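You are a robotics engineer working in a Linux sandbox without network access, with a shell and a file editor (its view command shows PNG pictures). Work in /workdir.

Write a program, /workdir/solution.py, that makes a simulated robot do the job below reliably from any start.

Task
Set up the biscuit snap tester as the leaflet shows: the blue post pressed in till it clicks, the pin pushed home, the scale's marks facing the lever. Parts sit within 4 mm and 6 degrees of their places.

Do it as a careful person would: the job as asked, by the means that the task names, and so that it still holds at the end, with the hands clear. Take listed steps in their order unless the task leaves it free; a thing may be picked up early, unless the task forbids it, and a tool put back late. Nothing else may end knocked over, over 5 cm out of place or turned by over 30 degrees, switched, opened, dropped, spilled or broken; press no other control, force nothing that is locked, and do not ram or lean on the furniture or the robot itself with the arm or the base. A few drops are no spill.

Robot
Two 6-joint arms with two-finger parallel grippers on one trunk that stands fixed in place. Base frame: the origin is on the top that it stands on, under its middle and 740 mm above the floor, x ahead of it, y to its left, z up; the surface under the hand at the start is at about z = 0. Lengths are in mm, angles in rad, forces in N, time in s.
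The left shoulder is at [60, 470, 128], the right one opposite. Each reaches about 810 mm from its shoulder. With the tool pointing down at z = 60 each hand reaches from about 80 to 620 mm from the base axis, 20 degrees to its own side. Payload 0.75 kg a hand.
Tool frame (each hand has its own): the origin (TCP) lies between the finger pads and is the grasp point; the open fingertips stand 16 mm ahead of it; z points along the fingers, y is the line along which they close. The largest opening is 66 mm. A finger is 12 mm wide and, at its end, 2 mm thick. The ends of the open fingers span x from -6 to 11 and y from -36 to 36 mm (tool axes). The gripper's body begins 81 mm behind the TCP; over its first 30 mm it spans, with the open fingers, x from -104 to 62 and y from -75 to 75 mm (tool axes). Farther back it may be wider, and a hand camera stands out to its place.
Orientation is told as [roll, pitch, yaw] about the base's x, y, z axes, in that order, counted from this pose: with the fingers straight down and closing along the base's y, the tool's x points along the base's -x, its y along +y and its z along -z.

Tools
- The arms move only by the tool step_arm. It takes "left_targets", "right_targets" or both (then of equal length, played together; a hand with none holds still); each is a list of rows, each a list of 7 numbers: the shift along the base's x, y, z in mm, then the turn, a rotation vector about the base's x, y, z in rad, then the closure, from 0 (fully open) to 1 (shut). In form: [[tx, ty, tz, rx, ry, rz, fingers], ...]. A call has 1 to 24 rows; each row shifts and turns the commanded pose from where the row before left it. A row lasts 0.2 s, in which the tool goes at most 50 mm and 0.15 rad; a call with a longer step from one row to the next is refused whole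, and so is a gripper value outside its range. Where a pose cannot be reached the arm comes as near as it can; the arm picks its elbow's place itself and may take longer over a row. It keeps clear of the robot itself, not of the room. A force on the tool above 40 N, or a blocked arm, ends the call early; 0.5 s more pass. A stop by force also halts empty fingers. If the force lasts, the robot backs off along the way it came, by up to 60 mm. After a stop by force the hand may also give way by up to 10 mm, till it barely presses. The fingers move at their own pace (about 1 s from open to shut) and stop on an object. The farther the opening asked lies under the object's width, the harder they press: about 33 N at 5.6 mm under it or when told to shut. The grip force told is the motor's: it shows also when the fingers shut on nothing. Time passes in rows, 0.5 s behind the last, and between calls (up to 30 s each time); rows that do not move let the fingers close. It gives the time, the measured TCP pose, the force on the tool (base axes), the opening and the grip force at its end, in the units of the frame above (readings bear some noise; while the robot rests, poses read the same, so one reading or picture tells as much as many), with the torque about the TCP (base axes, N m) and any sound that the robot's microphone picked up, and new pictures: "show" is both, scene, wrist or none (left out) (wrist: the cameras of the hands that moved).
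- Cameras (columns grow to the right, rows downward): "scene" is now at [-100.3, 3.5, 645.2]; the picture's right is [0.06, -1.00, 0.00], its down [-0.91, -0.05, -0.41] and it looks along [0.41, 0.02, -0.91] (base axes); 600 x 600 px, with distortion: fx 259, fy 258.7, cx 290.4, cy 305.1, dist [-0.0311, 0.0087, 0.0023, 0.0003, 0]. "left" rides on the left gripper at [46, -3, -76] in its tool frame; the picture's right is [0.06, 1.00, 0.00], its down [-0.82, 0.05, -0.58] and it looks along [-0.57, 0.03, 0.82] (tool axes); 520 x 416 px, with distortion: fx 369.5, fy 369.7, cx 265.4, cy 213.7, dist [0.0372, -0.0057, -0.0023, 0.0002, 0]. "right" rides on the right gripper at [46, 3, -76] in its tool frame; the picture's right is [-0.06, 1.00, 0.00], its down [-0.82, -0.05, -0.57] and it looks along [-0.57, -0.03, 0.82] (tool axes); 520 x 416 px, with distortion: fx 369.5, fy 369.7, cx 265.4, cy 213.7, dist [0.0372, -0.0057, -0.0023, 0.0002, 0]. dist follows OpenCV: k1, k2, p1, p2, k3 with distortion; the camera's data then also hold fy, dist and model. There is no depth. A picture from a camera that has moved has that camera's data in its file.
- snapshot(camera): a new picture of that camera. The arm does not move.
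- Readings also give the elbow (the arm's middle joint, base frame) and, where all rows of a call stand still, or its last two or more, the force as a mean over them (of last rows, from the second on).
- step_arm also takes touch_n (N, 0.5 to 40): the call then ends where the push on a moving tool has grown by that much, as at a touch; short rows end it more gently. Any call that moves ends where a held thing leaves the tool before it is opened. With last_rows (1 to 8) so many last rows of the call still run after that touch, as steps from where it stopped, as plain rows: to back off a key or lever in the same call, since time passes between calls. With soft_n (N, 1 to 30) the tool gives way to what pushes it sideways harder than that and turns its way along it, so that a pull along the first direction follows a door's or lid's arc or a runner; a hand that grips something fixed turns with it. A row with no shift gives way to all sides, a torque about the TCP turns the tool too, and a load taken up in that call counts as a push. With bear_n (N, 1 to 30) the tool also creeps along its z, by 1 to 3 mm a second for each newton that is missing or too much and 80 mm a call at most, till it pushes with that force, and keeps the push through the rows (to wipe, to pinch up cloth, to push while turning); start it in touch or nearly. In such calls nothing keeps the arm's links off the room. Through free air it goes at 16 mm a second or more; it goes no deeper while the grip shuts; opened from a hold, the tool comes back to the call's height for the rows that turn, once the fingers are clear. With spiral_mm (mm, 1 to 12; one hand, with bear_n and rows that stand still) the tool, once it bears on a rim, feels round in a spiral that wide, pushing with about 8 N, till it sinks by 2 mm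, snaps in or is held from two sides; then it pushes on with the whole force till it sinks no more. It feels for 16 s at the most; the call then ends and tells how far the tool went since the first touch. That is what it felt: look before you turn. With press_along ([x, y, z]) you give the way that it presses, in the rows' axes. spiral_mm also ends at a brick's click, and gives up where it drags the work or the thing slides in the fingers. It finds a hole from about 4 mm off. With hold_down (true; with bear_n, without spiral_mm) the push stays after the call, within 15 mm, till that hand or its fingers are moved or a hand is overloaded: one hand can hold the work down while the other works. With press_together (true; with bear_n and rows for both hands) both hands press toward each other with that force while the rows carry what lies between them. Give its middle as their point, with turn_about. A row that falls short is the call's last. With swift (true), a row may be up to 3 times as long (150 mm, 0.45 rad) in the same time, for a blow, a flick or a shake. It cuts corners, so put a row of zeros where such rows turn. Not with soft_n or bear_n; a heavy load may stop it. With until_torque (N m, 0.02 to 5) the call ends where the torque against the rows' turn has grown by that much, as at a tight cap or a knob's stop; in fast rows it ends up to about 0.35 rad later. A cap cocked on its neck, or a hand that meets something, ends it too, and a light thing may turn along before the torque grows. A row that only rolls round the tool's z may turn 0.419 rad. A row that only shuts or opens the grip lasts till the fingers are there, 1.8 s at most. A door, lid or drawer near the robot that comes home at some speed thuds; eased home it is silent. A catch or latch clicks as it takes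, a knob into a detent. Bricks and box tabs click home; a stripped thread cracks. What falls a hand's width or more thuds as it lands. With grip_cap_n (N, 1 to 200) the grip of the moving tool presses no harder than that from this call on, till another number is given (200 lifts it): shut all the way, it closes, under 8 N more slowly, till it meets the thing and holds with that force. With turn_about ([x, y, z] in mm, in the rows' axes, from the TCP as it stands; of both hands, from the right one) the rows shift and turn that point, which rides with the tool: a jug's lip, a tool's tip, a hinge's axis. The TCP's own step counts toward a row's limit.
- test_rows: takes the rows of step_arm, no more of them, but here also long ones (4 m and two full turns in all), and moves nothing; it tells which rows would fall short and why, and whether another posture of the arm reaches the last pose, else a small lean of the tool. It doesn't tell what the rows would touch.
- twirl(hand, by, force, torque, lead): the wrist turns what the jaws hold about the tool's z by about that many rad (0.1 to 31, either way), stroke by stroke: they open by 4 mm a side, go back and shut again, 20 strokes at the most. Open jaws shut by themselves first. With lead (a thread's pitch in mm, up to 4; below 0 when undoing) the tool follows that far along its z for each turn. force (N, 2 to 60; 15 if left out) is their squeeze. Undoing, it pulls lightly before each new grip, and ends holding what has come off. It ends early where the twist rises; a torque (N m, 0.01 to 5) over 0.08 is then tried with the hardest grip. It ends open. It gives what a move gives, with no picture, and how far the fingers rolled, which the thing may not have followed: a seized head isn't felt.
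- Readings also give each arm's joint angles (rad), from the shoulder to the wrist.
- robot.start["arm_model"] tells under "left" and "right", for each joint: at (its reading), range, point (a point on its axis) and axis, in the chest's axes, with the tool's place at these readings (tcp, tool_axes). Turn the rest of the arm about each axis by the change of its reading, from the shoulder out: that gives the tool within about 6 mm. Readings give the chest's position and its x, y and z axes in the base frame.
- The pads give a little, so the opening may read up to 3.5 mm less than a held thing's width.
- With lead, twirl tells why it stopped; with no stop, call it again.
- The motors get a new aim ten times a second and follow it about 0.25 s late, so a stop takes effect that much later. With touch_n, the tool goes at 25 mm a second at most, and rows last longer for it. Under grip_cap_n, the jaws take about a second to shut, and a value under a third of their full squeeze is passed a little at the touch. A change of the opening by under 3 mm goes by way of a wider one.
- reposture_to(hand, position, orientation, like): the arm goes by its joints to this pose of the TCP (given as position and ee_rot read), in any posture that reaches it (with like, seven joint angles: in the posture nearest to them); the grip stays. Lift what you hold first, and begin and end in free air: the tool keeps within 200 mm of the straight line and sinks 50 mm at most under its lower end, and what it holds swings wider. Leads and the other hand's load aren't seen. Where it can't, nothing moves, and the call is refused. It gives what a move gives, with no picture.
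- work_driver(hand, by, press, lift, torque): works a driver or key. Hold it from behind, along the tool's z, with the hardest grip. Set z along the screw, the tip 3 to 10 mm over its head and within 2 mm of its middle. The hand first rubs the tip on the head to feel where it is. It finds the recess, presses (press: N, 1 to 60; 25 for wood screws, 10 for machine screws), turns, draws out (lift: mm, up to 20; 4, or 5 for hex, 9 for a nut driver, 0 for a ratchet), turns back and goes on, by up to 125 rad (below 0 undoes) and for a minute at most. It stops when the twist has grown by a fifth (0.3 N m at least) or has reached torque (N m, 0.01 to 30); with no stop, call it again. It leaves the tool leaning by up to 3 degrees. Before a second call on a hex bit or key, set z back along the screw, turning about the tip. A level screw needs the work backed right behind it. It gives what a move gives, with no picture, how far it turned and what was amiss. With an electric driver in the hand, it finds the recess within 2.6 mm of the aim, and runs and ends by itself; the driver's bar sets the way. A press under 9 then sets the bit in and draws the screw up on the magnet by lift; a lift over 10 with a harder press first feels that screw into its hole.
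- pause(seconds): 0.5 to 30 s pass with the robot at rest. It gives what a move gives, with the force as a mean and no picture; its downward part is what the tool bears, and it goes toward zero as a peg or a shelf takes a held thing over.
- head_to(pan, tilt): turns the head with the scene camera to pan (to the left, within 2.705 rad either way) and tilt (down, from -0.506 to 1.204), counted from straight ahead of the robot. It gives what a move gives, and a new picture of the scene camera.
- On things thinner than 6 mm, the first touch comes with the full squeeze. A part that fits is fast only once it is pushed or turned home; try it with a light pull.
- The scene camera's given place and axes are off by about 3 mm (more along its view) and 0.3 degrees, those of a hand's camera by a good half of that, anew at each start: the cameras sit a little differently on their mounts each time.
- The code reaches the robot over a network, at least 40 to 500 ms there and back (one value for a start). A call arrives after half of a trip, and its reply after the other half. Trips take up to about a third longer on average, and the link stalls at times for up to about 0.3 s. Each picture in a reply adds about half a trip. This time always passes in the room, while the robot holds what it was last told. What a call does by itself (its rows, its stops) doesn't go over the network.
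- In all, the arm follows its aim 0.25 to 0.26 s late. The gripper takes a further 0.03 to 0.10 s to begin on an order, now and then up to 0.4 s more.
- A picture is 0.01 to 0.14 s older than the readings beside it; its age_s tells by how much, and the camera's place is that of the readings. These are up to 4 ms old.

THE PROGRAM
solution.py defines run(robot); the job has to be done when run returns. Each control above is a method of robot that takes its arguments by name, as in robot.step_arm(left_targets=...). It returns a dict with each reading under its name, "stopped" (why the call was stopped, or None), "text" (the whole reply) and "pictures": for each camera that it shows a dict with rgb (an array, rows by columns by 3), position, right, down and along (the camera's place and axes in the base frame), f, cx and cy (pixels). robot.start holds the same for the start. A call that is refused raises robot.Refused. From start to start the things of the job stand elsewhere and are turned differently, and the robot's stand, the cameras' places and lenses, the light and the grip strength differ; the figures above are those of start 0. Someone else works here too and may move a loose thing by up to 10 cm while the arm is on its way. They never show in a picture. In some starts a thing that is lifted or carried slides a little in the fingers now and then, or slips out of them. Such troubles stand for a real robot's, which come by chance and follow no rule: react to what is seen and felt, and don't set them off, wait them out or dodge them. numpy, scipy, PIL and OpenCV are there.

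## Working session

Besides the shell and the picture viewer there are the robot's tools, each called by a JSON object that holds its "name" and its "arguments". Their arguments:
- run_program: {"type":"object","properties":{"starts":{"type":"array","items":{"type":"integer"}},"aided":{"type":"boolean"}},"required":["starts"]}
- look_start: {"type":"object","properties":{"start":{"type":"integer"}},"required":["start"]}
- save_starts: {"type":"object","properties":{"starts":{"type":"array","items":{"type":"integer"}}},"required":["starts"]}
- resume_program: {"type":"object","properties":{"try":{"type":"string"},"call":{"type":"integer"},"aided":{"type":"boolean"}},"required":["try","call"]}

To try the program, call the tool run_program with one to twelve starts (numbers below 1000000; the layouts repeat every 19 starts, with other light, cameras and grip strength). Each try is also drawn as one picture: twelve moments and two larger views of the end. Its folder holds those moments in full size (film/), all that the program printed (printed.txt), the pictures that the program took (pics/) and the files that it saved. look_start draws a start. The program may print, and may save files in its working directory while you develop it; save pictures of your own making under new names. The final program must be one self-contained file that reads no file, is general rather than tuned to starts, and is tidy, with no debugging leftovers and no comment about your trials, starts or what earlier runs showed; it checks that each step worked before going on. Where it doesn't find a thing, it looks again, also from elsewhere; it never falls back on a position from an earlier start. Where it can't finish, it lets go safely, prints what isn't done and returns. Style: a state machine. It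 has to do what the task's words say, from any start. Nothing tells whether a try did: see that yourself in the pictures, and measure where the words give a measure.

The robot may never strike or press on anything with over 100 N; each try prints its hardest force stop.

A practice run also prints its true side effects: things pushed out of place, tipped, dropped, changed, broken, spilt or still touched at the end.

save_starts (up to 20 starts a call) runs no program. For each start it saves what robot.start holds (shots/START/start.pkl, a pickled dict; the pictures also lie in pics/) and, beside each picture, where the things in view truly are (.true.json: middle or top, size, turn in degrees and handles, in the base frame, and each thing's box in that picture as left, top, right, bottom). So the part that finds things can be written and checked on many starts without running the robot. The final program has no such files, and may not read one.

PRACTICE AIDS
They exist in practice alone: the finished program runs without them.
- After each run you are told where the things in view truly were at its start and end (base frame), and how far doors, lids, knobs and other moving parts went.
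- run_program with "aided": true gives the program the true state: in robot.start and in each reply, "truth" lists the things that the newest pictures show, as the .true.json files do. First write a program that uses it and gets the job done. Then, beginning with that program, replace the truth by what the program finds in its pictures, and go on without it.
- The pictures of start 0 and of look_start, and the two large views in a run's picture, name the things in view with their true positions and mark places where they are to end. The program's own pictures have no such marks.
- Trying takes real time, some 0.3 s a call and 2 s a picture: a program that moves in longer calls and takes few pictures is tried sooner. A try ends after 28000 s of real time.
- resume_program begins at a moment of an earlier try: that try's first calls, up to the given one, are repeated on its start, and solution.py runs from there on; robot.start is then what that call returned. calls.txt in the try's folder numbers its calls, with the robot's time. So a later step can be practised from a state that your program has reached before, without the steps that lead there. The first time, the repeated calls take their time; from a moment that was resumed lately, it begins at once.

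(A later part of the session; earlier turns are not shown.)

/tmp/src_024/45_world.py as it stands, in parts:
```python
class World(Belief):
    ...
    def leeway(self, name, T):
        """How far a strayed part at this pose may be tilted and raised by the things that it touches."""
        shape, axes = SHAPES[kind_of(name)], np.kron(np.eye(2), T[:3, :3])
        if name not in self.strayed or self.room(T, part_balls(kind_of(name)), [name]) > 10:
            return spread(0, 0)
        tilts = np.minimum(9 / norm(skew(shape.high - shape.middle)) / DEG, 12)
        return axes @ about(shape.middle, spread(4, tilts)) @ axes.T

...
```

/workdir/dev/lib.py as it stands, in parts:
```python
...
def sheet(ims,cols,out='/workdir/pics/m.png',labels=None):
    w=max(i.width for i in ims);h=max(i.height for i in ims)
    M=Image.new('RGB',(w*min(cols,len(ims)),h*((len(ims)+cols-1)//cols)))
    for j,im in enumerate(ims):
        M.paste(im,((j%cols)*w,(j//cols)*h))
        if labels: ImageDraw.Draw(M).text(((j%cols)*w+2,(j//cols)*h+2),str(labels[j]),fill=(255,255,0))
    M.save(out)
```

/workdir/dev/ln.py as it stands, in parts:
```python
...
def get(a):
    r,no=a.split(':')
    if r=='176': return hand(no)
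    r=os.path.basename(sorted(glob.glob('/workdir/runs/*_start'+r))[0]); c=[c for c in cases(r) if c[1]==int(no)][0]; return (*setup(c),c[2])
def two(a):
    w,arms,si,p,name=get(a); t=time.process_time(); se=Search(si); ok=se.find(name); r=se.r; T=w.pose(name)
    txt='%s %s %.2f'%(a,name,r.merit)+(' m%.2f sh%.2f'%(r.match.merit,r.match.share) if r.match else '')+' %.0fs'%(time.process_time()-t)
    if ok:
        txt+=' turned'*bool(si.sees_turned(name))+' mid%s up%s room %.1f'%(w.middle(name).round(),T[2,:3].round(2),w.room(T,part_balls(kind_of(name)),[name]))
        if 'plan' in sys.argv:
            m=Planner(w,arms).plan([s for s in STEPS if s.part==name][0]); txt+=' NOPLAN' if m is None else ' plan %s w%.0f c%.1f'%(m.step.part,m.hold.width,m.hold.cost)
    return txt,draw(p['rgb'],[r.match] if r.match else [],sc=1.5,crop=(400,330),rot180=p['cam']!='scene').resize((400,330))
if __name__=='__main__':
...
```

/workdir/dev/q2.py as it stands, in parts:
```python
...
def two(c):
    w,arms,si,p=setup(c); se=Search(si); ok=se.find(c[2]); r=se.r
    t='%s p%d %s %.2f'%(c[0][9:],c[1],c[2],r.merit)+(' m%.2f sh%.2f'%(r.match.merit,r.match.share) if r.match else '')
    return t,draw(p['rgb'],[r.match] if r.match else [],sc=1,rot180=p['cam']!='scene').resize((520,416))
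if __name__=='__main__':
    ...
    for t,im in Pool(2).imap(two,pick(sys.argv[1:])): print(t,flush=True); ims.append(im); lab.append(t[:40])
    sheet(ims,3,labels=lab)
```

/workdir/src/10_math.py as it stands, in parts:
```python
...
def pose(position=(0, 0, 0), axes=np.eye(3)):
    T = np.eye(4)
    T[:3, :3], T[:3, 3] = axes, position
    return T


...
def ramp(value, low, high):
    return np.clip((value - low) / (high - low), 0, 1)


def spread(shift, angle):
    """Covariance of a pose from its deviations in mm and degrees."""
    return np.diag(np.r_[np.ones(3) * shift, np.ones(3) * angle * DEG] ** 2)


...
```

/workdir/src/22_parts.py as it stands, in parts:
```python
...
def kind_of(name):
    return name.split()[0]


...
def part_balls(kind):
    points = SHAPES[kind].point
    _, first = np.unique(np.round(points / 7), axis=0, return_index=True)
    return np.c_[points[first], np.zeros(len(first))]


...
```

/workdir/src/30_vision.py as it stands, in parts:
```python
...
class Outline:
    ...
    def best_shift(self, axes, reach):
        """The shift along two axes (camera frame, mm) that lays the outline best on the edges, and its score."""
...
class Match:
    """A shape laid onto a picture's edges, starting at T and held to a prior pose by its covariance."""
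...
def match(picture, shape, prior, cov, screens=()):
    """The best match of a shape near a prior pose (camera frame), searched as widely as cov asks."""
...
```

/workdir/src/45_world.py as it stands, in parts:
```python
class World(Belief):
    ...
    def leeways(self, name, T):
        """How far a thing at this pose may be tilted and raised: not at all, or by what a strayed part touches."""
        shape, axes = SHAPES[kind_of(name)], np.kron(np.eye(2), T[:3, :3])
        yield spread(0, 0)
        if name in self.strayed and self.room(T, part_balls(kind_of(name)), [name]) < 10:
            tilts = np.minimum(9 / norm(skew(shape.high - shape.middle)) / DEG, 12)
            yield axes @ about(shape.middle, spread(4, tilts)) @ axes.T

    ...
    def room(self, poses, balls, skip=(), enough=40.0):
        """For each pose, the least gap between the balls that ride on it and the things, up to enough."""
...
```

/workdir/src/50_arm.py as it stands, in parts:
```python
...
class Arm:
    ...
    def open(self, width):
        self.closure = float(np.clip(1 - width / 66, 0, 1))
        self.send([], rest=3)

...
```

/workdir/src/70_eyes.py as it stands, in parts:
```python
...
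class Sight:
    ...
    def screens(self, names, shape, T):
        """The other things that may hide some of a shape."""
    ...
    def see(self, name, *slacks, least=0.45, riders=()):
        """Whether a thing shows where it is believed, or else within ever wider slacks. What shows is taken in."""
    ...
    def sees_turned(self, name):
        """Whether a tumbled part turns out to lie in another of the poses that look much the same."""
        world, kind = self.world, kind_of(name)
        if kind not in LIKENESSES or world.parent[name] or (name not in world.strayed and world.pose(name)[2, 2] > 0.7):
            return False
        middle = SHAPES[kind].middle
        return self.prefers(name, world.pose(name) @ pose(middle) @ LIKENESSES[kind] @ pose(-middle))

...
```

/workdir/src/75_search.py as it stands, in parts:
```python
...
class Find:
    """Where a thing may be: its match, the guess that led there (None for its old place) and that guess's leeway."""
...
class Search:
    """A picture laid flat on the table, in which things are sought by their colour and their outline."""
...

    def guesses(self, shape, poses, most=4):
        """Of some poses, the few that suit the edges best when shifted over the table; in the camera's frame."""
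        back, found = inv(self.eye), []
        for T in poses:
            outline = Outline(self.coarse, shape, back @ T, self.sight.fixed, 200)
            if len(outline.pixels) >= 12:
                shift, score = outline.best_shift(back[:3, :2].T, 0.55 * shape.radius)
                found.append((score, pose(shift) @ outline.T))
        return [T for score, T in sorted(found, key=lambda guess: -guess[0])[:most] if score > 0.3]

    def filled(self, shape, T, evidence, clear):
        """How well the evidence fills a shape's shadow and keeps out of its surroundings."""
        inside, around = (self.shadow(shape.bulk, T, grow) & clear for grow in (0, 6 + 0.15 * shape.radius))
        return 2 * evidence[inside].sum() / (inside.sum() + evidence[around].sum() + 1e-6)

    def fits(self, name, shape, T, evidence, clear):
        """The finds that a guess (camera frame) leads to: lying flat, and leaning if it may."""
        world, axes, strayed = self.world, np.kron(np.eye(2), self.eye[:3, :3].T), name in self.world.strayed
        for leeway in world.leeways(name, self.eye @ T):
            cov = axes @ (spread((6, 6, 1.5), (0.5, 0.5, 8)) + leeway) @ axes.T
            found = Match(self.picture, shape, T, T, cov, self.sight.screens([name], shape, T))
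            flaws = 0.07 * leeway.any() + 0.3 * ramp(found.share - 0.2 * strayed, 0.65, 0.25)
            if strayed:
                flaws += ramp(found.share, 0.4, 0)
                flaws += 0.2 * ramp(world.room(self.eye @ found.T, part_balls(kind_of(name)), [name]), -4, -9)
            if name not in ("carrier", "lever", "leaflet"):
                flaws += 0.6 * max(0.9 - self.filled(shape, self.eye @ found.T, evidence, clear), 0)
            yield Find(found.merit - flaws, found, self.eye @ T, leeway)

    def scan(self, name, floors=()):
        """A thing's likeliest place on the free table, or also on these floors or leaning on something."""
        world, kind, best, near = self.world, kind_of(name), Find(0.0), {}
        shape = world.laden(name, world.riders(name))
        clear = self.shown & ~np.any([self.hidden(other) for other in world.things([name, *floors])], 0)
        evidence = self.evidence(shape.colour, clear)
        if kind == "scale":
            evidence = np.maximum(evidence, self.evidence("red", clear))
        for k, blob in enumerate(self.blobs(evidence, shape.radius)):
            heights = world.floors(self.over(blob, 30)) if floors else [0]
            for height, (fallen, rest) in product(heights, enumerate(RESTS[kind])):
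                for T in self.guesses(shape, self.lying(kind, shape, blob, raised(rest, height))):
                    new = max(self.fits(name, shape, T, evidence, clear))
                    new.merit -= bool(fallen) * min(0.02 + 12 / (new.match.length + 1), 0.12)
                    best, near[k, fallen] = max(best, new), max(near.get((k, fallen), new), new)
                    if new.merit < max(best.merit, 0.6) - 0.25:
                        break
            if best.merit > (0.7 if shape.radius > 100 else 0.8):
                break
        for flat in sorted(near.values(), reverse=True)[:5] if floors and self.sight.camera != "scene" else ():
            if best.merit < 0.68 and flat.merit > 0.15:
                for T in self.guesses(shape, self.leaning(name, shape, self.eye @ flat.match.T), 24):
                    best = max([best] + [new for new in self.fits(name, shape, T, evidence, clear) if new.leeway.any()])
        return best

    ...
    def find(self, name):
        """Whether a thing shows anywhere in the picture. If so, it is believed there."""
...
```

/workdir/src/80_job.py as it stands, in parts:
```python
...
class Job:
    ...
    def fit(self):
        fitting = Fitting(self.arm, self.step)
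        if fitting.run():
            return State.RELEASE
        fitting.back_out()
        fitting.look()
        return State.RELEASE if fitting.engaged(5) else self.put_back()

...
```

```bash
cd /workdir; cat src/60_plan.py src/45_world.py; cat dev/build.py; ls dev
```

```text
# ---------------------------------------------------------------- which hand, which hold, which way

@dataclass
class Move:
    """One pick and place: to the part's seat, or to a spot on the table for another hold or out of the way."""

    step: Step
    arm: Arm
    hold: Hold
    spot: np.ndarray = None


class Planner:
    RELAY = 3.0  # what setting a part down on the way costs

    def __init__(self, world, arms):
        self.world, self.arms, self.shunned = world, arms, []

    def shun(self, arm, tool):
        """Makes tool poses like one that has failed dearer."""
        self.shunned.append((self.arms.index(arm), tool))

    def costs(self, part, places, choices, step=None, around=True):
        """What it costs to hold a part at some places, or to do a step there, by place, arm, twin and hold."""
        twins = KINDS[kind_of(part)].twins
        tools = np.asarray(places)[:, None, None] @ twins[:, None] @ np.array([hold.T for hold in choices])
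        lean = np.arctan2(-tools[..., 2, 0], -tools[..., 2, 2]) / DEG
        steep = tools[..., 2, 2] < (-0.6 if step else -0.53)
        cost = np.where(steep, (lean / 45) ** 2 + 8 * tools[..., 2, 1] ** 2, np.inf)
        hover = 30 * Z
        if step:
            cost += 2 * ramp(lean, 10, 45) ** 2 + 8 * ramp(lean, 0, -45) ** 1.5
            hover = places[0][:3, :3] @ step.way * -(step.depth + 10)
        cost, ends = np.stack([cost] * len(self.arms), 1), np.array([tools[steep], pose(hover) @ tools[steep]])
        for a, arm in enumerate(self.arms):
            cost[:, a][steep] += arm.chain.strain(ends).max(0)
        for a, tool in self.shunned:
            cost[:, a] += 2 * np.exp(-(((tools - tool) / (0.2, 0.2, 0.2, 30)) ** 2).sum((-1, -2)))
        for k, hold in enumerate(choices):
            balls, fit = hand_balls(hold.width + 4), np.isfinite(cost[..., k]).any(1)
            poses, crowding = tools[:, :, k][fit], np.zeros(fit.shape)
            body = balls[balls[:, 3] > 10]
            tips, rest = np.where(lowest(poses, balls) > 1.2, 10.0, 0), lowest(poses, body)
            if around:
                tips = np.minimum(tips, self.world.room(poses, balls, [part], 10.0))
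                rest = np.minimum(rest, self.world.room(poses, body, [part], 20.0))
            tight = 2 * ramp(tips, 10, 0) ** 2 + 2 * ramp(rest, 20, 3) ** 2
            crowding[fit] = np.where((tips > 0.5) & (rest > 3), tight, np.inf)
            if step:
                crowding[fit] += 5 * ramp(self.outlook(pose(hover) @ poses, hold, step), 450, 50) ** 2
            cost[..., k] += crowding[:, None]
        return cost

    def rough_costs(self, part, spots, choices):
        """What it costs to hold a part at many spots, whatever stands around them, by spot, arm and hold."""
        batches = np.array_split(spots, len(spots) // 50 + 1)
        return np.concatenate([self.costs(part, batch, choices, around=False).min(2) for batch in batches])

    def outlook(self, tools, hold, step):
        """About how many pixels of edges to steer a step by the camera has in view from these tool poses."""
        world, arm = self.world, self.arms[0]
        marks = np.concatenate([carry(world.pose(name), part_balls(kind_of(name))[:, :3])
                                for name in ("base", *step.marks)])
        mount, points = world.pose(arm.camera, arm.side), (marks - tools[:, None, :3, 3]) @ tools[:, :3, :3]
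        rays = carry(inv(mount), points)
        shown = (np.abs(rays[..., :2]) < (0.66, 0.52) * rays[..., 2:]).all(-1)
        for screen, back in ((fingers(hold.width), np.eye(4)), (SHAPES[kind_of(step.part)], hold.T)):
            shown[shown] = ~screen.hides(carry(back, mount[:3, 3]), carry(back, points[shown]), 1)
        return (1500 * shown / norm(rays)).sum(-1)

    def spots(self, part):
        """Free places on the table for the part in its resting poses, with a cost for tight ones."""
        kind = kind_of(part)
        fallen = kind != "pin" and self.world.pose(part)[2, 2] < (0.95 if part in self.world.strayed else 0.7)
        places = np.array([pose((x, y, 0)) @ T for rest in RESTS[kind][:None if fallen else 1]
                           for T in headings(kind, rest, 30 if fallen else 20)
                           for x, y in product(range(70, 460, 35), range(-350, 351, 35))])
        gaps = self.world.room(places, part_balls(kind), [part], 45.0)
        return places[gaps > 22], ramp(gaps[gaps > 22], 45, 22)

    def parking(self, move, least=0):
        """The best spot for setting down a move's part, at least this far from where it is; None if there is none."""
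        part, hand = move.step.part, self.arms.index(move.arm)
        spots, tight = self.spots(part)
        ways = norm(spots[:, :3, 3] - self.world.middle(part))
        costs = self.rough_costs(part, spots, [move.hold])[:, hand, 0]
        for spot in spots[np.argsort(costs + tight + ways / 300 + 5 * (ways < least))[:200]]:
            if self.costs(part, [spot], [move.hold])[0, hand].min() < max(costs.min() + 2, 5):
                return spot
        return None

    def plan(self, step, arm=None):
        """The next move that brings a part toward its seat, or None. An arm that is given is preferred."""
        for _ in range(25):
            move = self.cheapest(step, arm) or self.clearing(step, arm)
            if move is None or move.arm.reaches(self.world.pose(move.step.part) @ move.hold.T):
                return move
            self.shun(move.arm, self.world.pose(move.step.part) @ move.hold.T)
        return None

    def picks(self, part, arm):
        """What it costs to pick a part up, by arm, twin and hold."""
        choices, changes = KINDS[kind_of(part)].holds, [[[arm not in (None, other)]] for other in self.arms]
        return self.costs(part, [self.world.pose(part)], choices)[0] + [hold.cost for hold in choices] + changes

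    def choice(self, step, costs):
        """The move that costs least, with the indices of its arm and hold."""
        kind, (a, twin, k) = KINDS[kind_of(step.part)], np.unravel_index(costs.argmin(), costs.shape)
        hold = Hold(kind.twins[twin] @ kind.holds[k].T, kind.holds[k].width, costs.min())
        return Move(step, self.arms[a], hold), (a, k)

    def cheapest(self, step, arm):
        picks = self.picks(step.part, arm)
        onward = self.costs(step.part, [self.world.seat(step)], KINDS[kind_of(step.part)].holds, step)[0].min(1)
        stops = np.full(onward.shape, -1)
        if np.isfinite(picks.min()) and (picks + onward[:, None]).min() > self.RELAY + 1:
            spots, tight = self.spots(step.part)
            onward, stops = self.relays(step.part, picks.min(1), onward, spots, tight)
        move, index = self.choice(step, picks + onward[:, None])
        if stops[index] >= 0:
            move.spot = spots[stops[index]]
        return move if np.isfinite(move.hold.cost) else None

    def clearing(self, step, arm):
        """A move that takes the nearest loose neighbour out of a part's way, or None."""
        world, above = self.world, self.world.middle(step.part) + 40 * Z
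        loose = [other for other in STEPS
                 if other is not step and world.known(other.part) and not world.parent[other.part]]
        for other in sorted(loose, key=lambda other: norm(world.middle(other.part) - above)):
            move, _ = self.choice(other, self.picks(other.part, arm))
            if np.isfinite(move.hold.cost) and norm(world.middle(other.part) - above) < 100:
                move.spot = self.parking(move, 200)
                return None if move.spot is None else move
        return None

    def relays(self, part, picks, direct, spots, tight):
        """For each arm and hold, the cost of the way on with up to two stops, and the spot of the first stop."""
        choices = KINDS[kind_of(part)].holds
        extra = np.array([hold.cost for hold in choices])
        there, checked = self.rough_costs(part, spots, choices), set()
        while True:
            onward, stops, tables = direct, np.full(direct.shape, -1), []
            for _ in range(2):
                afresh = (there + onward + extra).reshape(len(spots), -1)
                through = there + (afresh.min(1) + tight + self.RELAY)[:, None, None]
                tables.append((stops.ravel(), afresh.argmin(1)))
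                stops = np.where(through.min(0) < direct, through.argmin(0), -1)
                onward = np.minimum(through.min(0), direct)
            first = stops.ravel()[(picks + onward).argmin()]
            later, best = tables[1]
            unchecked = list({first, later[best[first]]} - checked - {-1}) if first >= 0 else []
            if not unchecked:
                return onward, stops
            there[unchecked] = self.costs(part, spots[unchecked], choices).min(2)
            checked.update(unchecked)


class World(Belief):
    """The belief, with the shapes of the things in it."""

    def __init__(self):
        super().__init__()
        self.missing, self.strayed, self.clicked = set(THINGS), set(), False
        for name in ("mast", "head") + THINGS:
            self.put(name, None, pose((300 * X - 1000 * Z) * (name in THINGS)), spread(0, 0))
        self.put("scene", "head", np.eye(4), spread((3, 3, 5), 0.35))
        for cradle, riders in CRADLES.items():
            for name, place in riders.items():
                self.put(name, cradle, pose(place), spread((0.8, 1, 0.5), (0.7, 0.7, 1 if name == "lever" else 6)))
                self.missing.discard(name)

    def hear(self, sounds):
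        """The blue post's catch snaps as it takes, and pops as it lets go."""
        for sound in re.findall("snap|click|pop", str(sounds)):
            self.clicked = sound != "pop"
            print("The blue post has clicked in." if self.clicked else "The blue post has come loose.")

    def known(self, name):
        return name is None or (name not in self.missing and self.known(self.parent[name]))

    def things(self, skip=(), lost=False):
        """The things whose places are known; with lost, also those that may still be where they were last."""
        return [name for name in self.rows
                if kind_of(name) in SHAPES and name not in skip and (lost or self.known(name))]

    def riders(self, name):
        """The parts that lie on a thing, or on one of those."""
        first = [other for other in THINGS if self.parent[other] == name and other not in self.missing]
        return first + [rider for other in first for rider in self.riders(other)]

    def laden(self, name, riders):
        """The shape of a thing together with some parts that lie on it."""
        shape = SHAPES[kind_of(name)]
        parts = [(SHAPES[kind_of(other)], self.pose(other, name)[:3, 3]) for other in riders]
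        blocks = [block.moved(place, part.colour) for part, place in parts for block in part.solids + part.hollows]
        return Shape(shape.colour, *shape.solids, *shape.hollows, *blocks) if blocks else shape

    def seat(self, step):
        return self.pose(step.host) @ pose(step.seat)

    def middle(self, name):
        return carry(self.pose(name), SHAPES[kind_of(name)].middle)

    def leeways(self, name, T):
        """How far a thing at this pose may be tilted and raised: not at all, or by what a strayed part touches."""
        shape, axes = SHAPES[kind_of(name)], np.kron(np.eye(2), T[:3, :3])
        yield spread(0, 0)
        if name in self.strayed and self.room(T, part_balls(kind_of(name)), [name]) < 10:
            tilts = np.minimum(9 / norm(skew(shape.high - shape.middle)) / DEG, 12)
            yield axes @ about(shape.middle, spread(4, tilts)) @ axes.T

    def stand(self, name, T, shift, angle):
        """Puts a thing on the table, known to within a shift (mm) and a turn (degrees)."""
        self.put(name, None, T, spread((shift, shift, 0.15), (0.1, 0.1, angle)))
        self.missing.discard(name)

    def settle(self, name):
        """No strayed part lies deeper than the table: where it seems so, the belief is put right."""
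        if name in self.strayed and self.parent[name] is None:
            sunk = -lowest(self.pose(name), part_balls(kind_of(name)))
            self.fuse(name, None, raised(self.pose(name), sunk), spread(3 * Z * (sunk > 0.3), 0))

    def lose(self, name):
        """Marks a thing as missing. Lost near its cradle or its seat, it may well lie in there."""
        self.missing.add(name)
        self.strayed |= {name} & set(SEATS)
        haunts = [(step.host, step.seat, 60) for step in STEPS if step.part == name]
        haunts += [(cradle, riders[name], 120) for cradle, riders in CRADLES.items() if name in riders]
        for host, place, near in haunts:
            if norm((self.pose(name, host)[:3, 3] - place)[:2]) < near:
                self.put(name, host, pose(place), spread(1, 1.5))
                break

    def floors(self, point):
        """The heights of what a part may lie on at this place."""
        blocks = [(block, carry(inv(self.pose(name)), point)) for name in self.things() if name in FLOORS
                  for block in SHAPES[name].solids]
        return {block.high[2] for block, (x, y, _) in blocks if block.distance(np.r_[x, y, block.high[2]]) < 15} or {0}

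    def room(self, poses, balls, skip=(), enough=40.0):
        """For each pose, the least gap between the balls that ride on it and the things, up to enough."""
        poses = np.asarray(poses)
        points = balls[:, :3] @ np.swapaxes(poses[..., :3, :3], -1, -2) + poses[..., None, :3, 3]
        radii = np.broadcast_to(balls[:, 3], points.shape[:-1])
        gaps = np.full(radii.shape, enough)
        for name in self.things(skip, lost=True):
            shape, local = SHAPES[kind_of(name)], carry(inv(self.pose(name)), points)
            near = np.maximum(shape.low - local, local - shape.high).max(-1) < gaps + radii
            if near.any():
                gaps[near] = np.minimum(gaps[near], shape.distance(local[near]) - radii[near])
        return gaps.min(-1)


def lowest(poses, balls):
    """For each pose, the height over the table of the balls that ride on it."""
    return (poses[..., 2, :3] @ balls[:, :3].T - balls[:, 3]).min(-1) + poses[..., 2, 3]


"""build.py [final] [truth] [resume=RUN:CALL] -> solution.py"""
import glob,sys,pickle,base64,zlib
s=''.join(open(f).read() for f in sorted(glob.glob('/workdir/src/*.py')))
if 'final' not in sys.argv:
    opt={a:True for a in sys.argv[1:] if '=' not in a}
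    for a in sys.argv:
        if a.startswith('resume='):
            run,call=a[7:].split(':'); n,name,b=[x for x in pickle.load(open(glob.glob(f'/workdir/runs/{run}/states.pkl')[0],'rb')) if x[0]==int(call)][0]
            arm=max(pickle.loads(b)['arms'],key=lambda x:x['reply']['clock'])
            opt.setdefault('multi',[]).append(dict(n=n,name=name,state=base64.b64encode(zlib.compress(b)).decode(),clock=arm['reply']['clock'])); print(run,n,name,arm['reply']['clock'])
    s+='\nOPT=%r\n'%opt+open('/workdir/dev/foot.py').read()
    for a in sys.argv:
        if a.startswith('extra='): s+=open(a[6:]).read()
compile(s,'solution.py','exec'); open('/workdir/solution.py','w').write(s); print(len(s.split('\n')),'lines')
a.py
ad
ba.py
build.py
ed.py
entries.txt
ev.py
ex.py
ex2.py
ex3.py
f1.py
f2.py
f3.py
f4.py
f5.py
f6.py
fake.py
fl.py
foot.py
h1.py
jm.py
jn.py
jo.py
jp.py
jq.py
jr.py
js.py
kin.py
lay.py
ld.py
lg
lib.py
ln.py
ln2.py
lp
m.py
mc.py
mj.py
mkexp.py
mont.py
mq.py
mv.py
np_.py
nz.py
nz2.py
p3.py
p4.py
pl.py
pl2.py
q.py
q2.py
q3.py
rq
rs.py
sc.py
se.py
se0.py
sl.py
st.py
su.py
sv.py
sw.py
t1.py
t2.py
t3.py
t4.py
tp.py
tp2.py
tr.py
v.py
ws.py
x5.py
x7.py
x_drop.py
x_exp.py
x_noise.py
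x_one.py
x_tr.py
xb.py
xik.py
xp.py
```

```bash
cd /workdir; python3 - <<'E'
p='src/75_search.py'; s=open(p).read()
a=s.index("    def fits(self, name"); b=s.index("    def scan(self")
s=s[:a]+'''    def fit(self, name, shape, T, leeway, evidence, clear):
        """The find that a guess (camera frame) leads to, if it may tilt and rise by this leeway."""
        world, axes, strayed = self.world, np.kron(np.eye(2), self.eye[:3, :3].T), name in self.world.strayed
        cov = axes @ (spread((6, 6, 1.5), (0.5, 0.5, 8)) + leeway) @ axes.T
        found = Match(self.picture, shape, T, T, cov, self.sight.screens([name], shape, T))
        flaws = 0.07 * leeway.any() + 0.3 * ramp(found.share - 0.2 * strayed, 0.65, 0.25)
        if strayed:
            flaws += ramp(found.share, 0.4, 0)
            flaws += 0.2 * ramp(world.room(self.eye @ found.T, part_balls(kind_of(name)), [name]), -4, -9)
        if name not in ("carrier", "lever", "leaflet"):
            flaws += 0.6 * max(0.9 - self.filled(shape, self.eye @ found.T, evidence, clear), 0)
        return Find(found.merit - flaws, found, self.eye @ T, leeway)

'''+s[b:]
s=s.replace('''                    new = max(self.fits(name, shape, T, evidence, clear))
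''','''                    leeways = world.leeways(name, self.eye @ T)
                    new = max(self.fit(name, shape, T, leeway, evidence, clear) for leeway in leeways)
''')
s=s.replace('''                    best = max([best] + [new for new in self.fits(name, shape, T, evidence, clear) if new.leeway.any()])
''','''                    for leeway in filter(np.any, world.leeways(name, self.eye @ T)):
                        best = max(best, self.fit(name, shape, T, leeway, evidence, clear))
''')
open(p,'w').write(s)
E
grep -n "fits(" src/*.py dev/*.py | head; awk 'length>120' src/*.py; cat dev/rs.py | head -60; cat dev/x_drop.py dev/x_one.py; cat src/70_eyes.py
```

```text
dev/ln2.py:3:def fits(s,name,shape,T,ev,clear):
"""rs.py [plan] [show] RUNGLOB[:pNo,pNo] [kinds]: re-run the searches after drops (and the planner) offline"""
from sv import *
import re as _re
from multiprocessing import Pool
def restore(b):
    d=pickle.loads(b); n=6*len(d['world']['rows']); c=np.zeros((n,n)); c[np.triu_indices(n)]=d['world']['cov']; d['world']['cov']=c+np.triu(c,1).T
    w=World(); w.__dict__.update(d['world']); arms=[]
    for x in d['arms']:
        a=Arm.__new__(Arm); a.__dict__.update(x); a.world=w; a.chain=Chain((60,470*a.sign,128)); a.reaches=lambda t:True; arms.append(a)
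    return w,arms,d
_b=Search.best
def _best(s,*a): r=_b(s,*a); s.r=r; return r
Search.best=_best
def cases(run):
    out=[]; fresh=False
    for l in open(f'/workdir/runs/{run}/log.txt'):
        if 'RECOVER' in l: fresh=True; rec=int(l.split()[0])
        m=_re.search(r'^ *(\d+) .*search p(\d+) (.*?) (True|False) (\S+)',l)
        if m and 'rec' in locals(): out.append((run,int(m[2]),m[3],int(m[1]),rec,fresh,m[5])); fresh=False
    return out
DS={}
def setup(c):
    run,no,name,call,rec,fresh,old=c
    if run not in DS: DS.clear(); DS[run]=load(run),pickle.load(open(f'/workdir/runs/{run}/states.pkl','rb'))
    D,S=DS[run]; p=getpic(D,no)
    w,arms,d=restore([b for n,s,b in S if n==rec and s=='RECOVER'][0]); arm=arms[d['arm']]
    if arm.load: w.attach(arm.load,None); arm.load=None
    w.lose(name)
    if p['cam']=='scene': w.drive['head']=camera_pose(p); si=Sight(w,'scene',p)
    else:
        arm=arms[p['cam']=='right']; mv=[m for m in D['moves'] if m['n']<=call and m['side']==arm.side][-1]
        w.fade(arm.side,np.exp(-0.01-1.5*norm(mv['q']-arm.q)),arm.FLEX); arm.q=mv['q']; arm.width=66
        for node,axis,angle in zip(arm.nodes,Chain.AXES,arm.q): w.drive[node]=turn(axis*angle)
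        si=Sight(w,arm.camera,p,[(fingers(66),w.pose(arm.side,arm.camera),1.0)])
    return w,arms,si,p
def one(c):
    run,no,name,call,rec,fresh,old=c; w,arms,si,p=setup(c); t=time.process_time(); se=Search(si); ok=se.find(name); T0=w.pose(name); ok and si.sees_turned(name); turned=norm(offset(w.pose(name),T0)[3:])/DEG; turned>1 and (setattr(se.r,'match',si.find(name,())),si.see(name)); T=w.pose(name)
    txt='%s p%d %s %s %.2f (was %s) %.1fs'%(run[4:].replace('start',''),no,name,ok,se.r.merit,old,time.process_time()-t)
    if ok:
        txt+=' TURNED %.0f %.2f'%(turned,se.r.match.merit) if turned>1 else ''; txt+=' sh%.2f%s'%(se.r.match.share,'L'*bool(np.any(se.r.leeway))+'H'*(se.r.guess is None))+' z%.0f up%s low %.1f'%(T[2,3],T[2,:3],lowest(T,part_balls(kind_of(name))))
        if 'plan' in sys.argv:
            t=time.process_time(); m=Planner(w,arms).plan([s for s in STEPS if s.part==name][0])
            txt+=' NOPLAN' if m is None else ' plan %s w%.0f c%.1f %s'%(getattr(getattr(m,'step',None),'part',''),m.hold.width,m.hold.cost,'relay' if m.spot is not None else '')
            txt+=' %.0fs'%(time.process_time()-t)
    im=draw(p['rgb'],[se.r.match] if se.r.match else [],sc=2,crop=(400,330),rot180=p['cam']!='scene').resize((400,330)) if 'show' in sys.argv else None
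    return txt,im
def chosen():
    C=[]
    kinds=[a for a in sys.argv[1:] if a in KINDS]
    for a in sys.argv[1:]:
        if a[0]=='0':
            g,_,nos=a.partition(':')
            for d in sorted(glob.glob('/workdir/runs/'+g)):
                C+=[c for c in cases(os.path.basename(d)) if (str(c[1]) in nos.split(',') if nos else c[5]) and kind_of(c[2]) in (kinds or KINDS)]
    return C
if __name__=='__main__':
    cv2.setNumThreads(1); ims=[];lab=[]
    for t,im in Pool(2).imap(one,chosen(),3): print(t,flush=True); ims.append(im); lab.append(t[:40])
    if 'show' in sys.argv: sheet(ims,4,labels=lab)

# forced drops, to practise recovery: every part once, in the first rows of its first carry
class DR: todo=None; now=False; rng=None; nofit=False; out=[]
@wrap(Job,'carry')
def _(f,s):
    if DR.todo is None:
        DR.rng=np.random.default_rng(int(abs(np.asarray(s.robot.start['pictures']['scene']['rgb']).sum()))%100000+OPT.get('seed',0))
        DR.todo=list(globals().get('DROPS',[x.part for x in STEPS]))
    DR.now=s.part in DR.todo and s.step is s.goal and (s.move.spot is None or s.tries<2)
    if DR.now: DR.todo.remove(s.part); s.tries=1
    try: r=f(s)
    finally: DR.now=False
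    if r is State.FIT and (DR.nofit or globals().get('NOFIT')):
        L('  NOFIT ok',s.part); s.done.append(s.part); s.world.clicked=True
        return s.put_back()
    return r
@wrap(Job,'finish')
def _(f,s):
    p=s.goal.part
    if p not in s.done and not s.arm.load and p not in('lever','pin','carrier','large','medium','small') or (p=='pin' and p not in s.done and not s.arm.load):
        L('  GIVEUP',p); print('gave up',p); DR.nofit|=p not in('cup','scale')
        s.done.append(p); s.world.missing.discard(p); s.scale_read|=p=='scale'; s.world.clicked|=p=='pivot'
        for st in STEPS: st.marks=tuple(m for m in st.marks if m!=p and (not DR.nofit or s.world.parent[m]=='base'))
        return State.CHOOSE
    return f(s)
Job.MOST_UPSETS=60
@wrap(Arm,'send')
def _(f,s,orders,pace=1.0,rest=2,**o):
    if not DR.now: return f(s,orders,pace,rest,**o)
    DR.now=False; rows,_=s.rows(orders,pace); k=int(DR.rng.integers(0,11)); key=s.side+'_targets'; c=max(1-(s.width+10)/66,0)
    rows+=[[0.]*7]*16
    s.take(s.robot.step_arm(**{key:[r[:6]+[1.] for r in rows[:k]]+[r[:6]+[c] for r in rows[k:k+2]]+[[0.]*6+[c]]*2+[[0.,0,25,0,0,0,c]]*2}))
    L('  DROP',s.load,'row',k,'of',len(rows)-16,'at',s.world.pose(s.load)[:3,3],'low %.0f'%(lowest(s.pose,s.balls())-50))
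    s.take(s.robot.step_arm(**{key:[[0.]*6+[1.]]*3})); s.order,s.aim,s.aim_known=s.q,s.chain.tool(s.q),False; s.aim_at(s.q+s.leads(s.q).mean(0))
    raise Stopped

DR.todo=[]
@wrap(Job,'choose')
def _(f,s):
    if not hasattr(DR,'first'):
        DR.first=s.goal.part; gone=[p for p in s.done if s.world.parent[p] is None or p=='biscuit' and s.world.parent[p]!='base']
        DR.nofit=any(p not in('cup','scale') for p in gone)
        for st in STEPS: st.marks=tuple(m for m in st.marks if m not in gone)
    if DR.first in s.done: print('ONE',DR.first,'on',s.world.parent[DR.first],'tries',s.tries); return State.END
    return f(s)
# ---------------------------------------------------------------- looking with the hands

SLIP = spread((2, 0.5, 3), (1.2, 6, 1.2))  # how a part may slide in the fingers
SHOVE = spread((4, 4, 0.1), (0.1, 0.1, 2))  # how a thing on the table may have been pushed
RATTLE = spread((0.1, 0.1, 0.02), 0.05)  # how a seated part may shift between two looks


class Sight:
    """One picture, in which known things are looked for near their believed places."""

    FINE, COARSE = spread(0.12, 0.12), spread(0.7, 0.4)  # how far one thing's match is trusted, and a group's

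    def __init__(self, world, camera, data, screens=()):
        self.world, self.camera, self.picture, self.fixed = world, camera, Picture(data), list(screens)

    def screens(self, names, shape, T):
        """The other things that may hide some of a shape."""
        target, found = carry(T, shape.middle), list(self.fixed)
        for other in self.world.things([*names, "mast"]):
            screen, place = SHAPES[kind_of(other)], self.world.pose(other, self.camera)
            shares = np.linspace(0.05, 1, 20)
            if (screen.distance(carry(inv(place), shares[:, None] * target)) < shares * shape.radius + 10).any():
                found.append((screen, place, 0.5))
        return found

    def find(self, name, riders, slack=0):
        """The best match of a thing; slack (its parent's axes) widens the search."""
        axes = np.kron(np.eye(2), self.world.pose(self.world.parent[name], self.camera)[:3, :3])
        cov = 2 * self.world.doubt(name, self.camera) + spread(0.4, 0.2) + axes @ (slack * np.ones((6, 6))) @ axes.T
        shape, T = self.world.laden(name, riders), self.world.pose(name, self.camera)
        return match(self.picture, shape, T, cov, self.screens([name, *riders], shape, T))

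    def trust(self, name, found, floor=FINE):
        floor = about(found.T[:3, :3] @ found.outline.local.mean(0), floor)
        if name == "lever" and abs(inv(found.T)[1, 3]) < 30:  # its place along its length shows only from the side
            floor[:3, :3] += 100 * np.outer(found.T[:3, 0], found.T[:3, 0])
        soften = np.linalg.inv(np.eye(6) + found.information @ floor)
        self.world.fuse(name, self.camera, found.T, soften @ found.information, soften @ found.pull)
        self.world.settle(name)

    def see(self, name, *slacks, least=0.45, riders=()):
        """Whether a thing shows where it is believed, or else within ever wider slacks. What shows is taken in."""
        found, moved = self.find(name, riders), 0
        for k, slack in enumerate(slacks):
            if found.merit < 0.9 - 0.1 * (k + bool(riders)):
                other = self.find(name, riders, slack)
                if other.merit > max(found.merit + 0.04 * (k + 1), 0.55) and other.support > found.support:
                    found, moved = other, slack
        good = found.merit > least and found.length > 60
        if good:
            self.world.loosen(name, moved)
            self.trust(name, found, self.COARSE if riders else self.FINE)
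        return good

    def see_laden(self, name, riders, least=0.45):
        """Whether a thing shows with the parts on it. They are first found as one, then each by itself."""
        if not self.see(name, SHOVE, least=least, riders=riders):
            return False
        for other in riders:
            self.world.loosen(other, RATTLE)
        for other in (*riders, name) if riders else ():
            found = self.find(other, ())
            if found.merit > 0.6 and found.length > 60 and found.surprise < 12:
                self.trust(other, found)
            elif found.length > 250 and other != name:
                self.see(other, spread(1, 1.5), least=0.72)
        return True

    def prefers(self, name, poses, slack=0):
        """Whether a part shows better near another of these poses than near the first. If so, that one is believed."""
        votes = []
        for T in poses:
            self.world.local[name] = T
            found = self.find(name, (), slack)
            votes.append(max(found.merit - 0.4, 0) * found.length * (0.9 if votes else 1))
        self.world.local[name] = poses[np.argmax(votes)]
        return np.argmax(votes) > 0

    def sees_turned(self, name):
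        """Whether a tumbled part turns out to lie in another of the poses that look much the same."""
        world, kind = self.world, kind_of(name)
        if kind not in LIKENESSES or world.parent[name] or (name not in world.strayed and world.pose(name)[2, 2] > 0.7):
            return False
        middle = SHAPES[kind].middle
        return self.prefers(name, world.pose(name) @ pose(middle) @ LIKENESSES[kind] @ pose(-middle))

    def sees_load(self, arm):
        """Whether the held part shows between the fingers, however far it has slid."""
        held, slip = arm.held, about(PADS[:3, 3] - arm.held[:3, 3], SLIP)
        if self.see(arm.load, slip, 7 * slip, least=0.65):
            return True
        slides = [pose((x, 0, z)) @ held for z, x in product((0, 10, 20, 30), (0, -14, 14))]
        if self.prefers(arm.load, slides, 4 * slip) and self.see(arm.load, 4 * slip, least=0.68):
            return True
        self.world.local[arm.load] = held
        return self.see(arm.load, slip, least=0.48)

    def sees_band(self):
        """Whether the scale's side that is turned to the camera bears the red band; None if it shows too little."""
        T = self.world.pose("scale", self.camera)
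        eye = inv(T)[:3, 3]
        points = carry(T, RED_BAND * (1, -np.sign(eye[1]), 1))
        for screen, place, grow in self.screens(["scale"], SHAPES["scale"], T):
            points = points[~screen.hides(inv(place)[:3, 3], carry(inv(place), points), grow)]
        pixels = self.picture.project(points)
        pixels = pixels[self.picture.within(pixels)]
        if len(pixels) < 9 or abs(unit(eye - RED_BAND.mean(0))[1]) < 0.25:
            return None
        return sample(self.picture.colour("red", True), pixels[None]).mean() > 0.3


def overview(robot, world, pan, tilt):
    """A new picture from the head's camera."""
    data = robot.head_to(pan=pan, tilt=tilt)["pictures"]["scene"]
    world.drive["head"] = camera_pose(data)
    return Sight(world, "scene", data)


def glance(arm):
    """A new picture from an arm's camera."""
    arm.send([], rest=1, show="wrist")
    hand = (fingers(round(arm.width + 1.5 * bool(arm.load))), arm.world.pose(arm.side, arm.camera), 1.0)
    return Sight(arm.world, arm.camera, arm.reply["pictures"][arm.side], [hand])


def viewpoint(arm, point, distance, lean=-10, unlike=()):
    """A free tool pose from which the camera looks at a point, not from certain directions; None if there is none."""
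    spot = arm.world.pose(arm.camera, arm.side)[:3, 3] + distance * rot(-30 * DEG * Y) @ Z
    yaws, leans = np.array(list(product(range(0, 360, 15), range(-25, 30, 10)))).T
    tools = np.array([pose(point, rot(Z * a * DEG) @ DOWN @ rot(-Y * b * DEG)) @ pose(-spot)
                      for a, b in zip(yaws, leans)])
    cost = arm.chain.strain(tools) + ((leans - lean) / 25) ** 2 + 0.2 * norm(arm.chain.joints(tools) - arm.q)
    cost += np.where(np.minimum(arm.world.room(tools, arm.balls()), lowest(tools, arm.balls())) > 25, 0, np.inf)
    cost += sum(3 * ramp(tools[:, :3, 0] @ way, 0.2, 1) for way in unlike)
    return tools[cost.argmin()] if np.isfinite(cost.min()) else None
```

```bash
cd /workdir/dev; export OMP_NUM_THREADS=1 OPENBLAS_NUM_THREADS=1; time python3 ln.py plan 138:83 143:89 176:500
```

```text
138:83 lever 0.66 m0.85 sh0.69 116s mid[ 367. -405.   35.] up[-0.18  0.92  0.34] room -0.6 plan lever w22 c12.2
True True 143:89 lever 0.68 m0.87 sh0.69 149s turned mid[ 400. -141.   41.] up[-0.21  0.94  0.26] room 0.6 plan lever w18 c20.4
176:500 medium 0.65 m0.78 sh1.00 3s mid[ 286. -402.   31.] up[0.06 0.53 0.84] room -2.0 plan medium w37 c1.8
real	2m46.050s
user	4m57.048s
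sys	0m6.945s
```

```bash
cd /workdir/dev; export OMP_NUM_THREADS=1 OPENBLAS_NUM_THREADS=1; cat > /tmp/pf.py <<'E'
import sys; sys.path.insert(0,'/workdir/dev')
from ln import *
import cProfile,pstats
cv2.setNumThreads(1)
w,arms,si,p,name=get('138:83')
pr=cProfile.Profile(); pr.enable(); Search(si).find(name); pr.disable()
pstats.Stats(pr).sort_stats('cumtime').print_stats(18)
E
python3 /tmp/pf.py | cut -c1-130 | tail -28; grep -n "LIKENESSES\|^RESTS" -A6 ../src/22_parts.py | head -60; grep -h "lever" ../runs/038_start143/log.txt | tail -12 | cut -c1-200
```

```text
         4095111 function calls (4021550 primitive calls) in 109.455 seconds

   Ordered by: cumulative time
   List reduced from 340 to 18 due to restriction <18>

   ncalls  tottime  percall  cumtime  percall filename:lineno(function)
        1    0.000    0.000  109.441  109.441 /workdir/src/75_search.py:168(find)
        1    0.000    0.000  109.429  109.429 /workdir/dev/rs.py:12(_best)
        1    0.000    0.000  109.429  109.429 /workdir/src/75_search.py:157(best)
        2    0.005    0.002  108.811   54.405 /workdir/src/75_search.py:130(scan)
       21    0.685    0.033  103.793    4.943 /workdir/src/75_search.py:102(guesses)
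     1879   25.563    0.014   98.670    0.053 /workdir/src/30_vision.py:141(best_shift)
    12136   30.372    0.003   34.178    0.003 /workdir/src/30_vision.py:29(project)
     4416    5.813    0.001   16.680    0.004 /workdir/src/30_vision.py:38(within)
   209426   13.776    0.000   13.776    0.000 {method 'reduce' of 'numpy.ufunc' objects}
     8282    0.063    0.000    8.218    0.001 /workdir/src/30_vision.py:78(sample)
    41749    0.040    0.000    7.360    0.000 {method 'clip' of 'numpy.ndarray' objects}
     8282    6.830    0.001    6.830    0.001 {remap}
    68125    5.932    0.000    5.932    0.000 {method 'astype' of 'numpy.ndarray' objects}


144:RESTS = {
145-    "cup": resting("cup", 0 * X, 90 * X, 90 * Y),
146-    "support": resting("support", 0 * X, 90 * X, 90 * Y),
147-    "guide": resting("guide", 0 * X, 90 * Y, 90 * X),
148-    "pivot": resting("pivot", 0 * X, 90 * Y, 90 * X),
149-    "lever": resting("lever", -4.6 * Y, Y + 90 * X, Y - 90 * X, 180 * X),
150-    "pin": resting("pin", -7.5 * X, 90 * X),
--
155:RESTS.update({kind: [np.eye(4)] for kind in SHAPES if kind not in RESTS})
156:LIKENESSES = {  # turns about a part's middle that leave it looking much the same
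157-    "cup": spins(X, 2), "support": spins(Y, 4), "guide": spins(X, 2), "pivot": spins(X, 2),
158-    "scale": [np.eye(4)] + [turn(np.pi * rest[2, :3]) for rest in RESTS["scale"][1:3]],
159-    "lever": [pose(6 * Z) @ end @ roll @ pose(-6 * Z) for end in spins(Z, 2) for roll in spins(X, 12)],
160-}
161-
162-
 468  1556    see#524 p101 lever  sc 0.58 sur 7 len 722 [-4.8  2.2 -9.1 -9.   0.8 -0. ] 0.4s
 468  1556    see#525 p101 lever  sc 0.44 sur 38 len 994 [ -9.8 -12.2 -17.  -25.2   7.   -3.7] 0.4s
 468  1556    see#526 p101 lever  sc 0.45 sur 12 len 709 [-0.2 -3.4 -2.2 24.3 -0.2  2.3] 0.4s
 468  1556    see#527 p101 lever  sc 0.53 sur 3 len 708 [ 3.5 -5.3  0.3 -1.7  0.4  2. ] 0.4s
 468  1556    see#528 p101 lever  sc 0.83 sur 1 len 978 [-3.2 -1.1  0.9  0.3 -0.4 -0.5] 0.4s
 468  1556    see#529 p101 lever  sc 0.82 sur 14 len 977 [ -3.4  -0.8   2.1 -29.5  -0.8  -0.6] 0.4s
 468  1556    see#530 p101 lever  sc 0.60 sur 8 len 688 [-7.9 -2.4  7.4 -8.7 -2.7  0.2] 0.4s
 468  1556    see#531 p101 lever  sc 0.49 sur 35 len 971 [ -4.6  12.5  17.6 -26.3  -5.9   3. ] 0.4s
 468  1556    see#532 p101 lever  sc 0.51 sur 10 len 738 [ 3.3  1.4  2.4 19.1  0.6 -4.2] 0.3s
 468  1556    see#533 p101 lever  sc 0.78 sur 13 len 1008 [ 0.1 -3.   0.5 29.6  0.6  1.3] 0.4s
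 468  1556 CHOOSE lever right
 468  1556 FINISH lever right
```

View /workdir/pics/m.png

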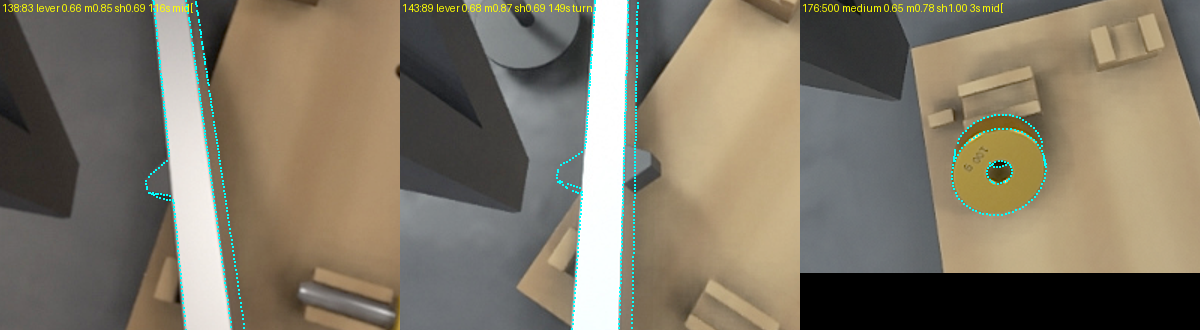

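```bash
cd /workdir; python3 - <<'E'
p='src/75_search.py'; s=open(p).read()
s=s.replace('def guesses(self, shape, poses, most=4):','def guesses(self, shape, poses, most=4, reach=np.inf):')
s=s.replace('outline.best_shift(back[:3, :2].T, 0.55 * shape.radius)','outline.best_shift(back[:3, :2].T, min(0.55 * shape.radius, reach))')
s=s.replace('self.eye @ flat.match.T), 24):','self.eye @ flat.match.T), 24, 40):')
open(p,'w').write(s)
p='dev/ln.py'; s=open(p).read()
s=s.replace("""        txt+=' turned'*bool(si.sees_turned(name))+' mid""","""        if si.sees_turned(name): txt+=' turned'; r.match=si.find(name,()); si.see(name); T=w.pose(name)
        txt+=' mid""")
s=s.replace("sc=1.5,crop=(400,330)","sc=1.0,crop=(520,416)").replace("resize((400,330))","resize((520,416))").replace("sheet(ims,4,","sheet(ims,3,")
open(p,'w').write(s)
E
cd dev; export OMP_NUM_THREADS=1 OPENBLAS_NUM_THREADS=1; time python3 ln.py plan 138:83 143:89 176:500; grep -h "search p" ../runs/038_start147/log.txt | tail -22 | cut -c1-100
```

```text
138:83 lever 0.66 m0.85 sh0.69 94s mid[ 367. -405.   35.] up[-0.18  0.92  0.34] room -0.6 plan lever w22 c12.2
True True 143:89 lever 0.68 m0.87 sh0.69 147s turned mid[ 399. -140.   40.] up[-0.2  -0.95 -0.26] room 0.2 plan lever w18 c20.7
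176:500 medium 0.65 m0.78 sh1.00 3s mid[ 286. -402.   31.] up[0.06 0.53 0.84] room -2.0 plan medium w37 c1.8
   5    10    search p3 scale True 0.89 [ 73.5 309.1   0. ] up 1.00 0.6s
   5    10    search p3 pivot True 0.91 [455.5 252.3   0. ] up 1.00 0.3s
   5    10    search p3 guide True 0.87 [202.3 176.4  -0. ] up 1.00 0.2s
   5    10    search p3 support 1 True 0.87 [384.2 254.7   0. ] up 1.00 0.2s
   5    10    search p3 support 2 True 0.85 [285.3 300.4   0. ] up 1.00 0.2s
   5    10    search p3 large True 0.82 [194.8 -19.3  -0. ] up 1.00 0.0s
   5    10    search p3 medium True 0.76 [ 466.  -286.7    0. ] up 1.00 0.2s
   5    10    search p3 small True 0.83 [105.5  42.8  -0. ] up 1.00 0.0s
   5    10    search p3 carrier True 0.80 [ 230.4 -246.8    0. ] up 1.00 0.2s
  32    70    search p9 cup True 0.86 [220.8 373.   -0. ] up 1.00 0.7s
  80   162    search p18 support 1 True 0.77 [380.1 274.1   6. ] up 0.00 0.9s
 148   337    search p32 support 2 True 0.91 [285.5 305.5  -0. ] up 1.00 0.5s
 198   441    search p42 guide False 0.00  up 1.00 1.9s
 201   448    search p43 guide True 0.77 [174.7 155.    8. ] up -0.00 1.1s
 269   610    search p56 pivot True 0.70 [480.5 207.1  13. ] up -0.00 2.4s
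 363   867    search p75 biscuit True 0.95 [451.5 385.4  11.2] up 1.00 0.3s
 404   949    search p83 lever True 0.75 [ 374.5 -308.4   26.1] up -1.00 106.4s
 406   981    search p84 lever True 0.75 [ 374.4 -307.8   26.1] up -1.00 96.5s
 408  1014    search p85 lever True 0.75 [ 374.6 -308.5   26.4] up -1.00 118.4s
 410  1046    search p86 lever True 0.74 [ 374.8 -308.4   26.4] up -1.00 110.6s
 412  1079    search p87 lever True 0.82 [ 373.7 -308.2   27. ] up -1.00 100.6s
 414  1111    search p88 lever True 0.72 [ 375.4 -310.2   24.4] up -1.00 104.8s
real	2m46.217s
user	4m30.306s
sys	0m8.667s
```

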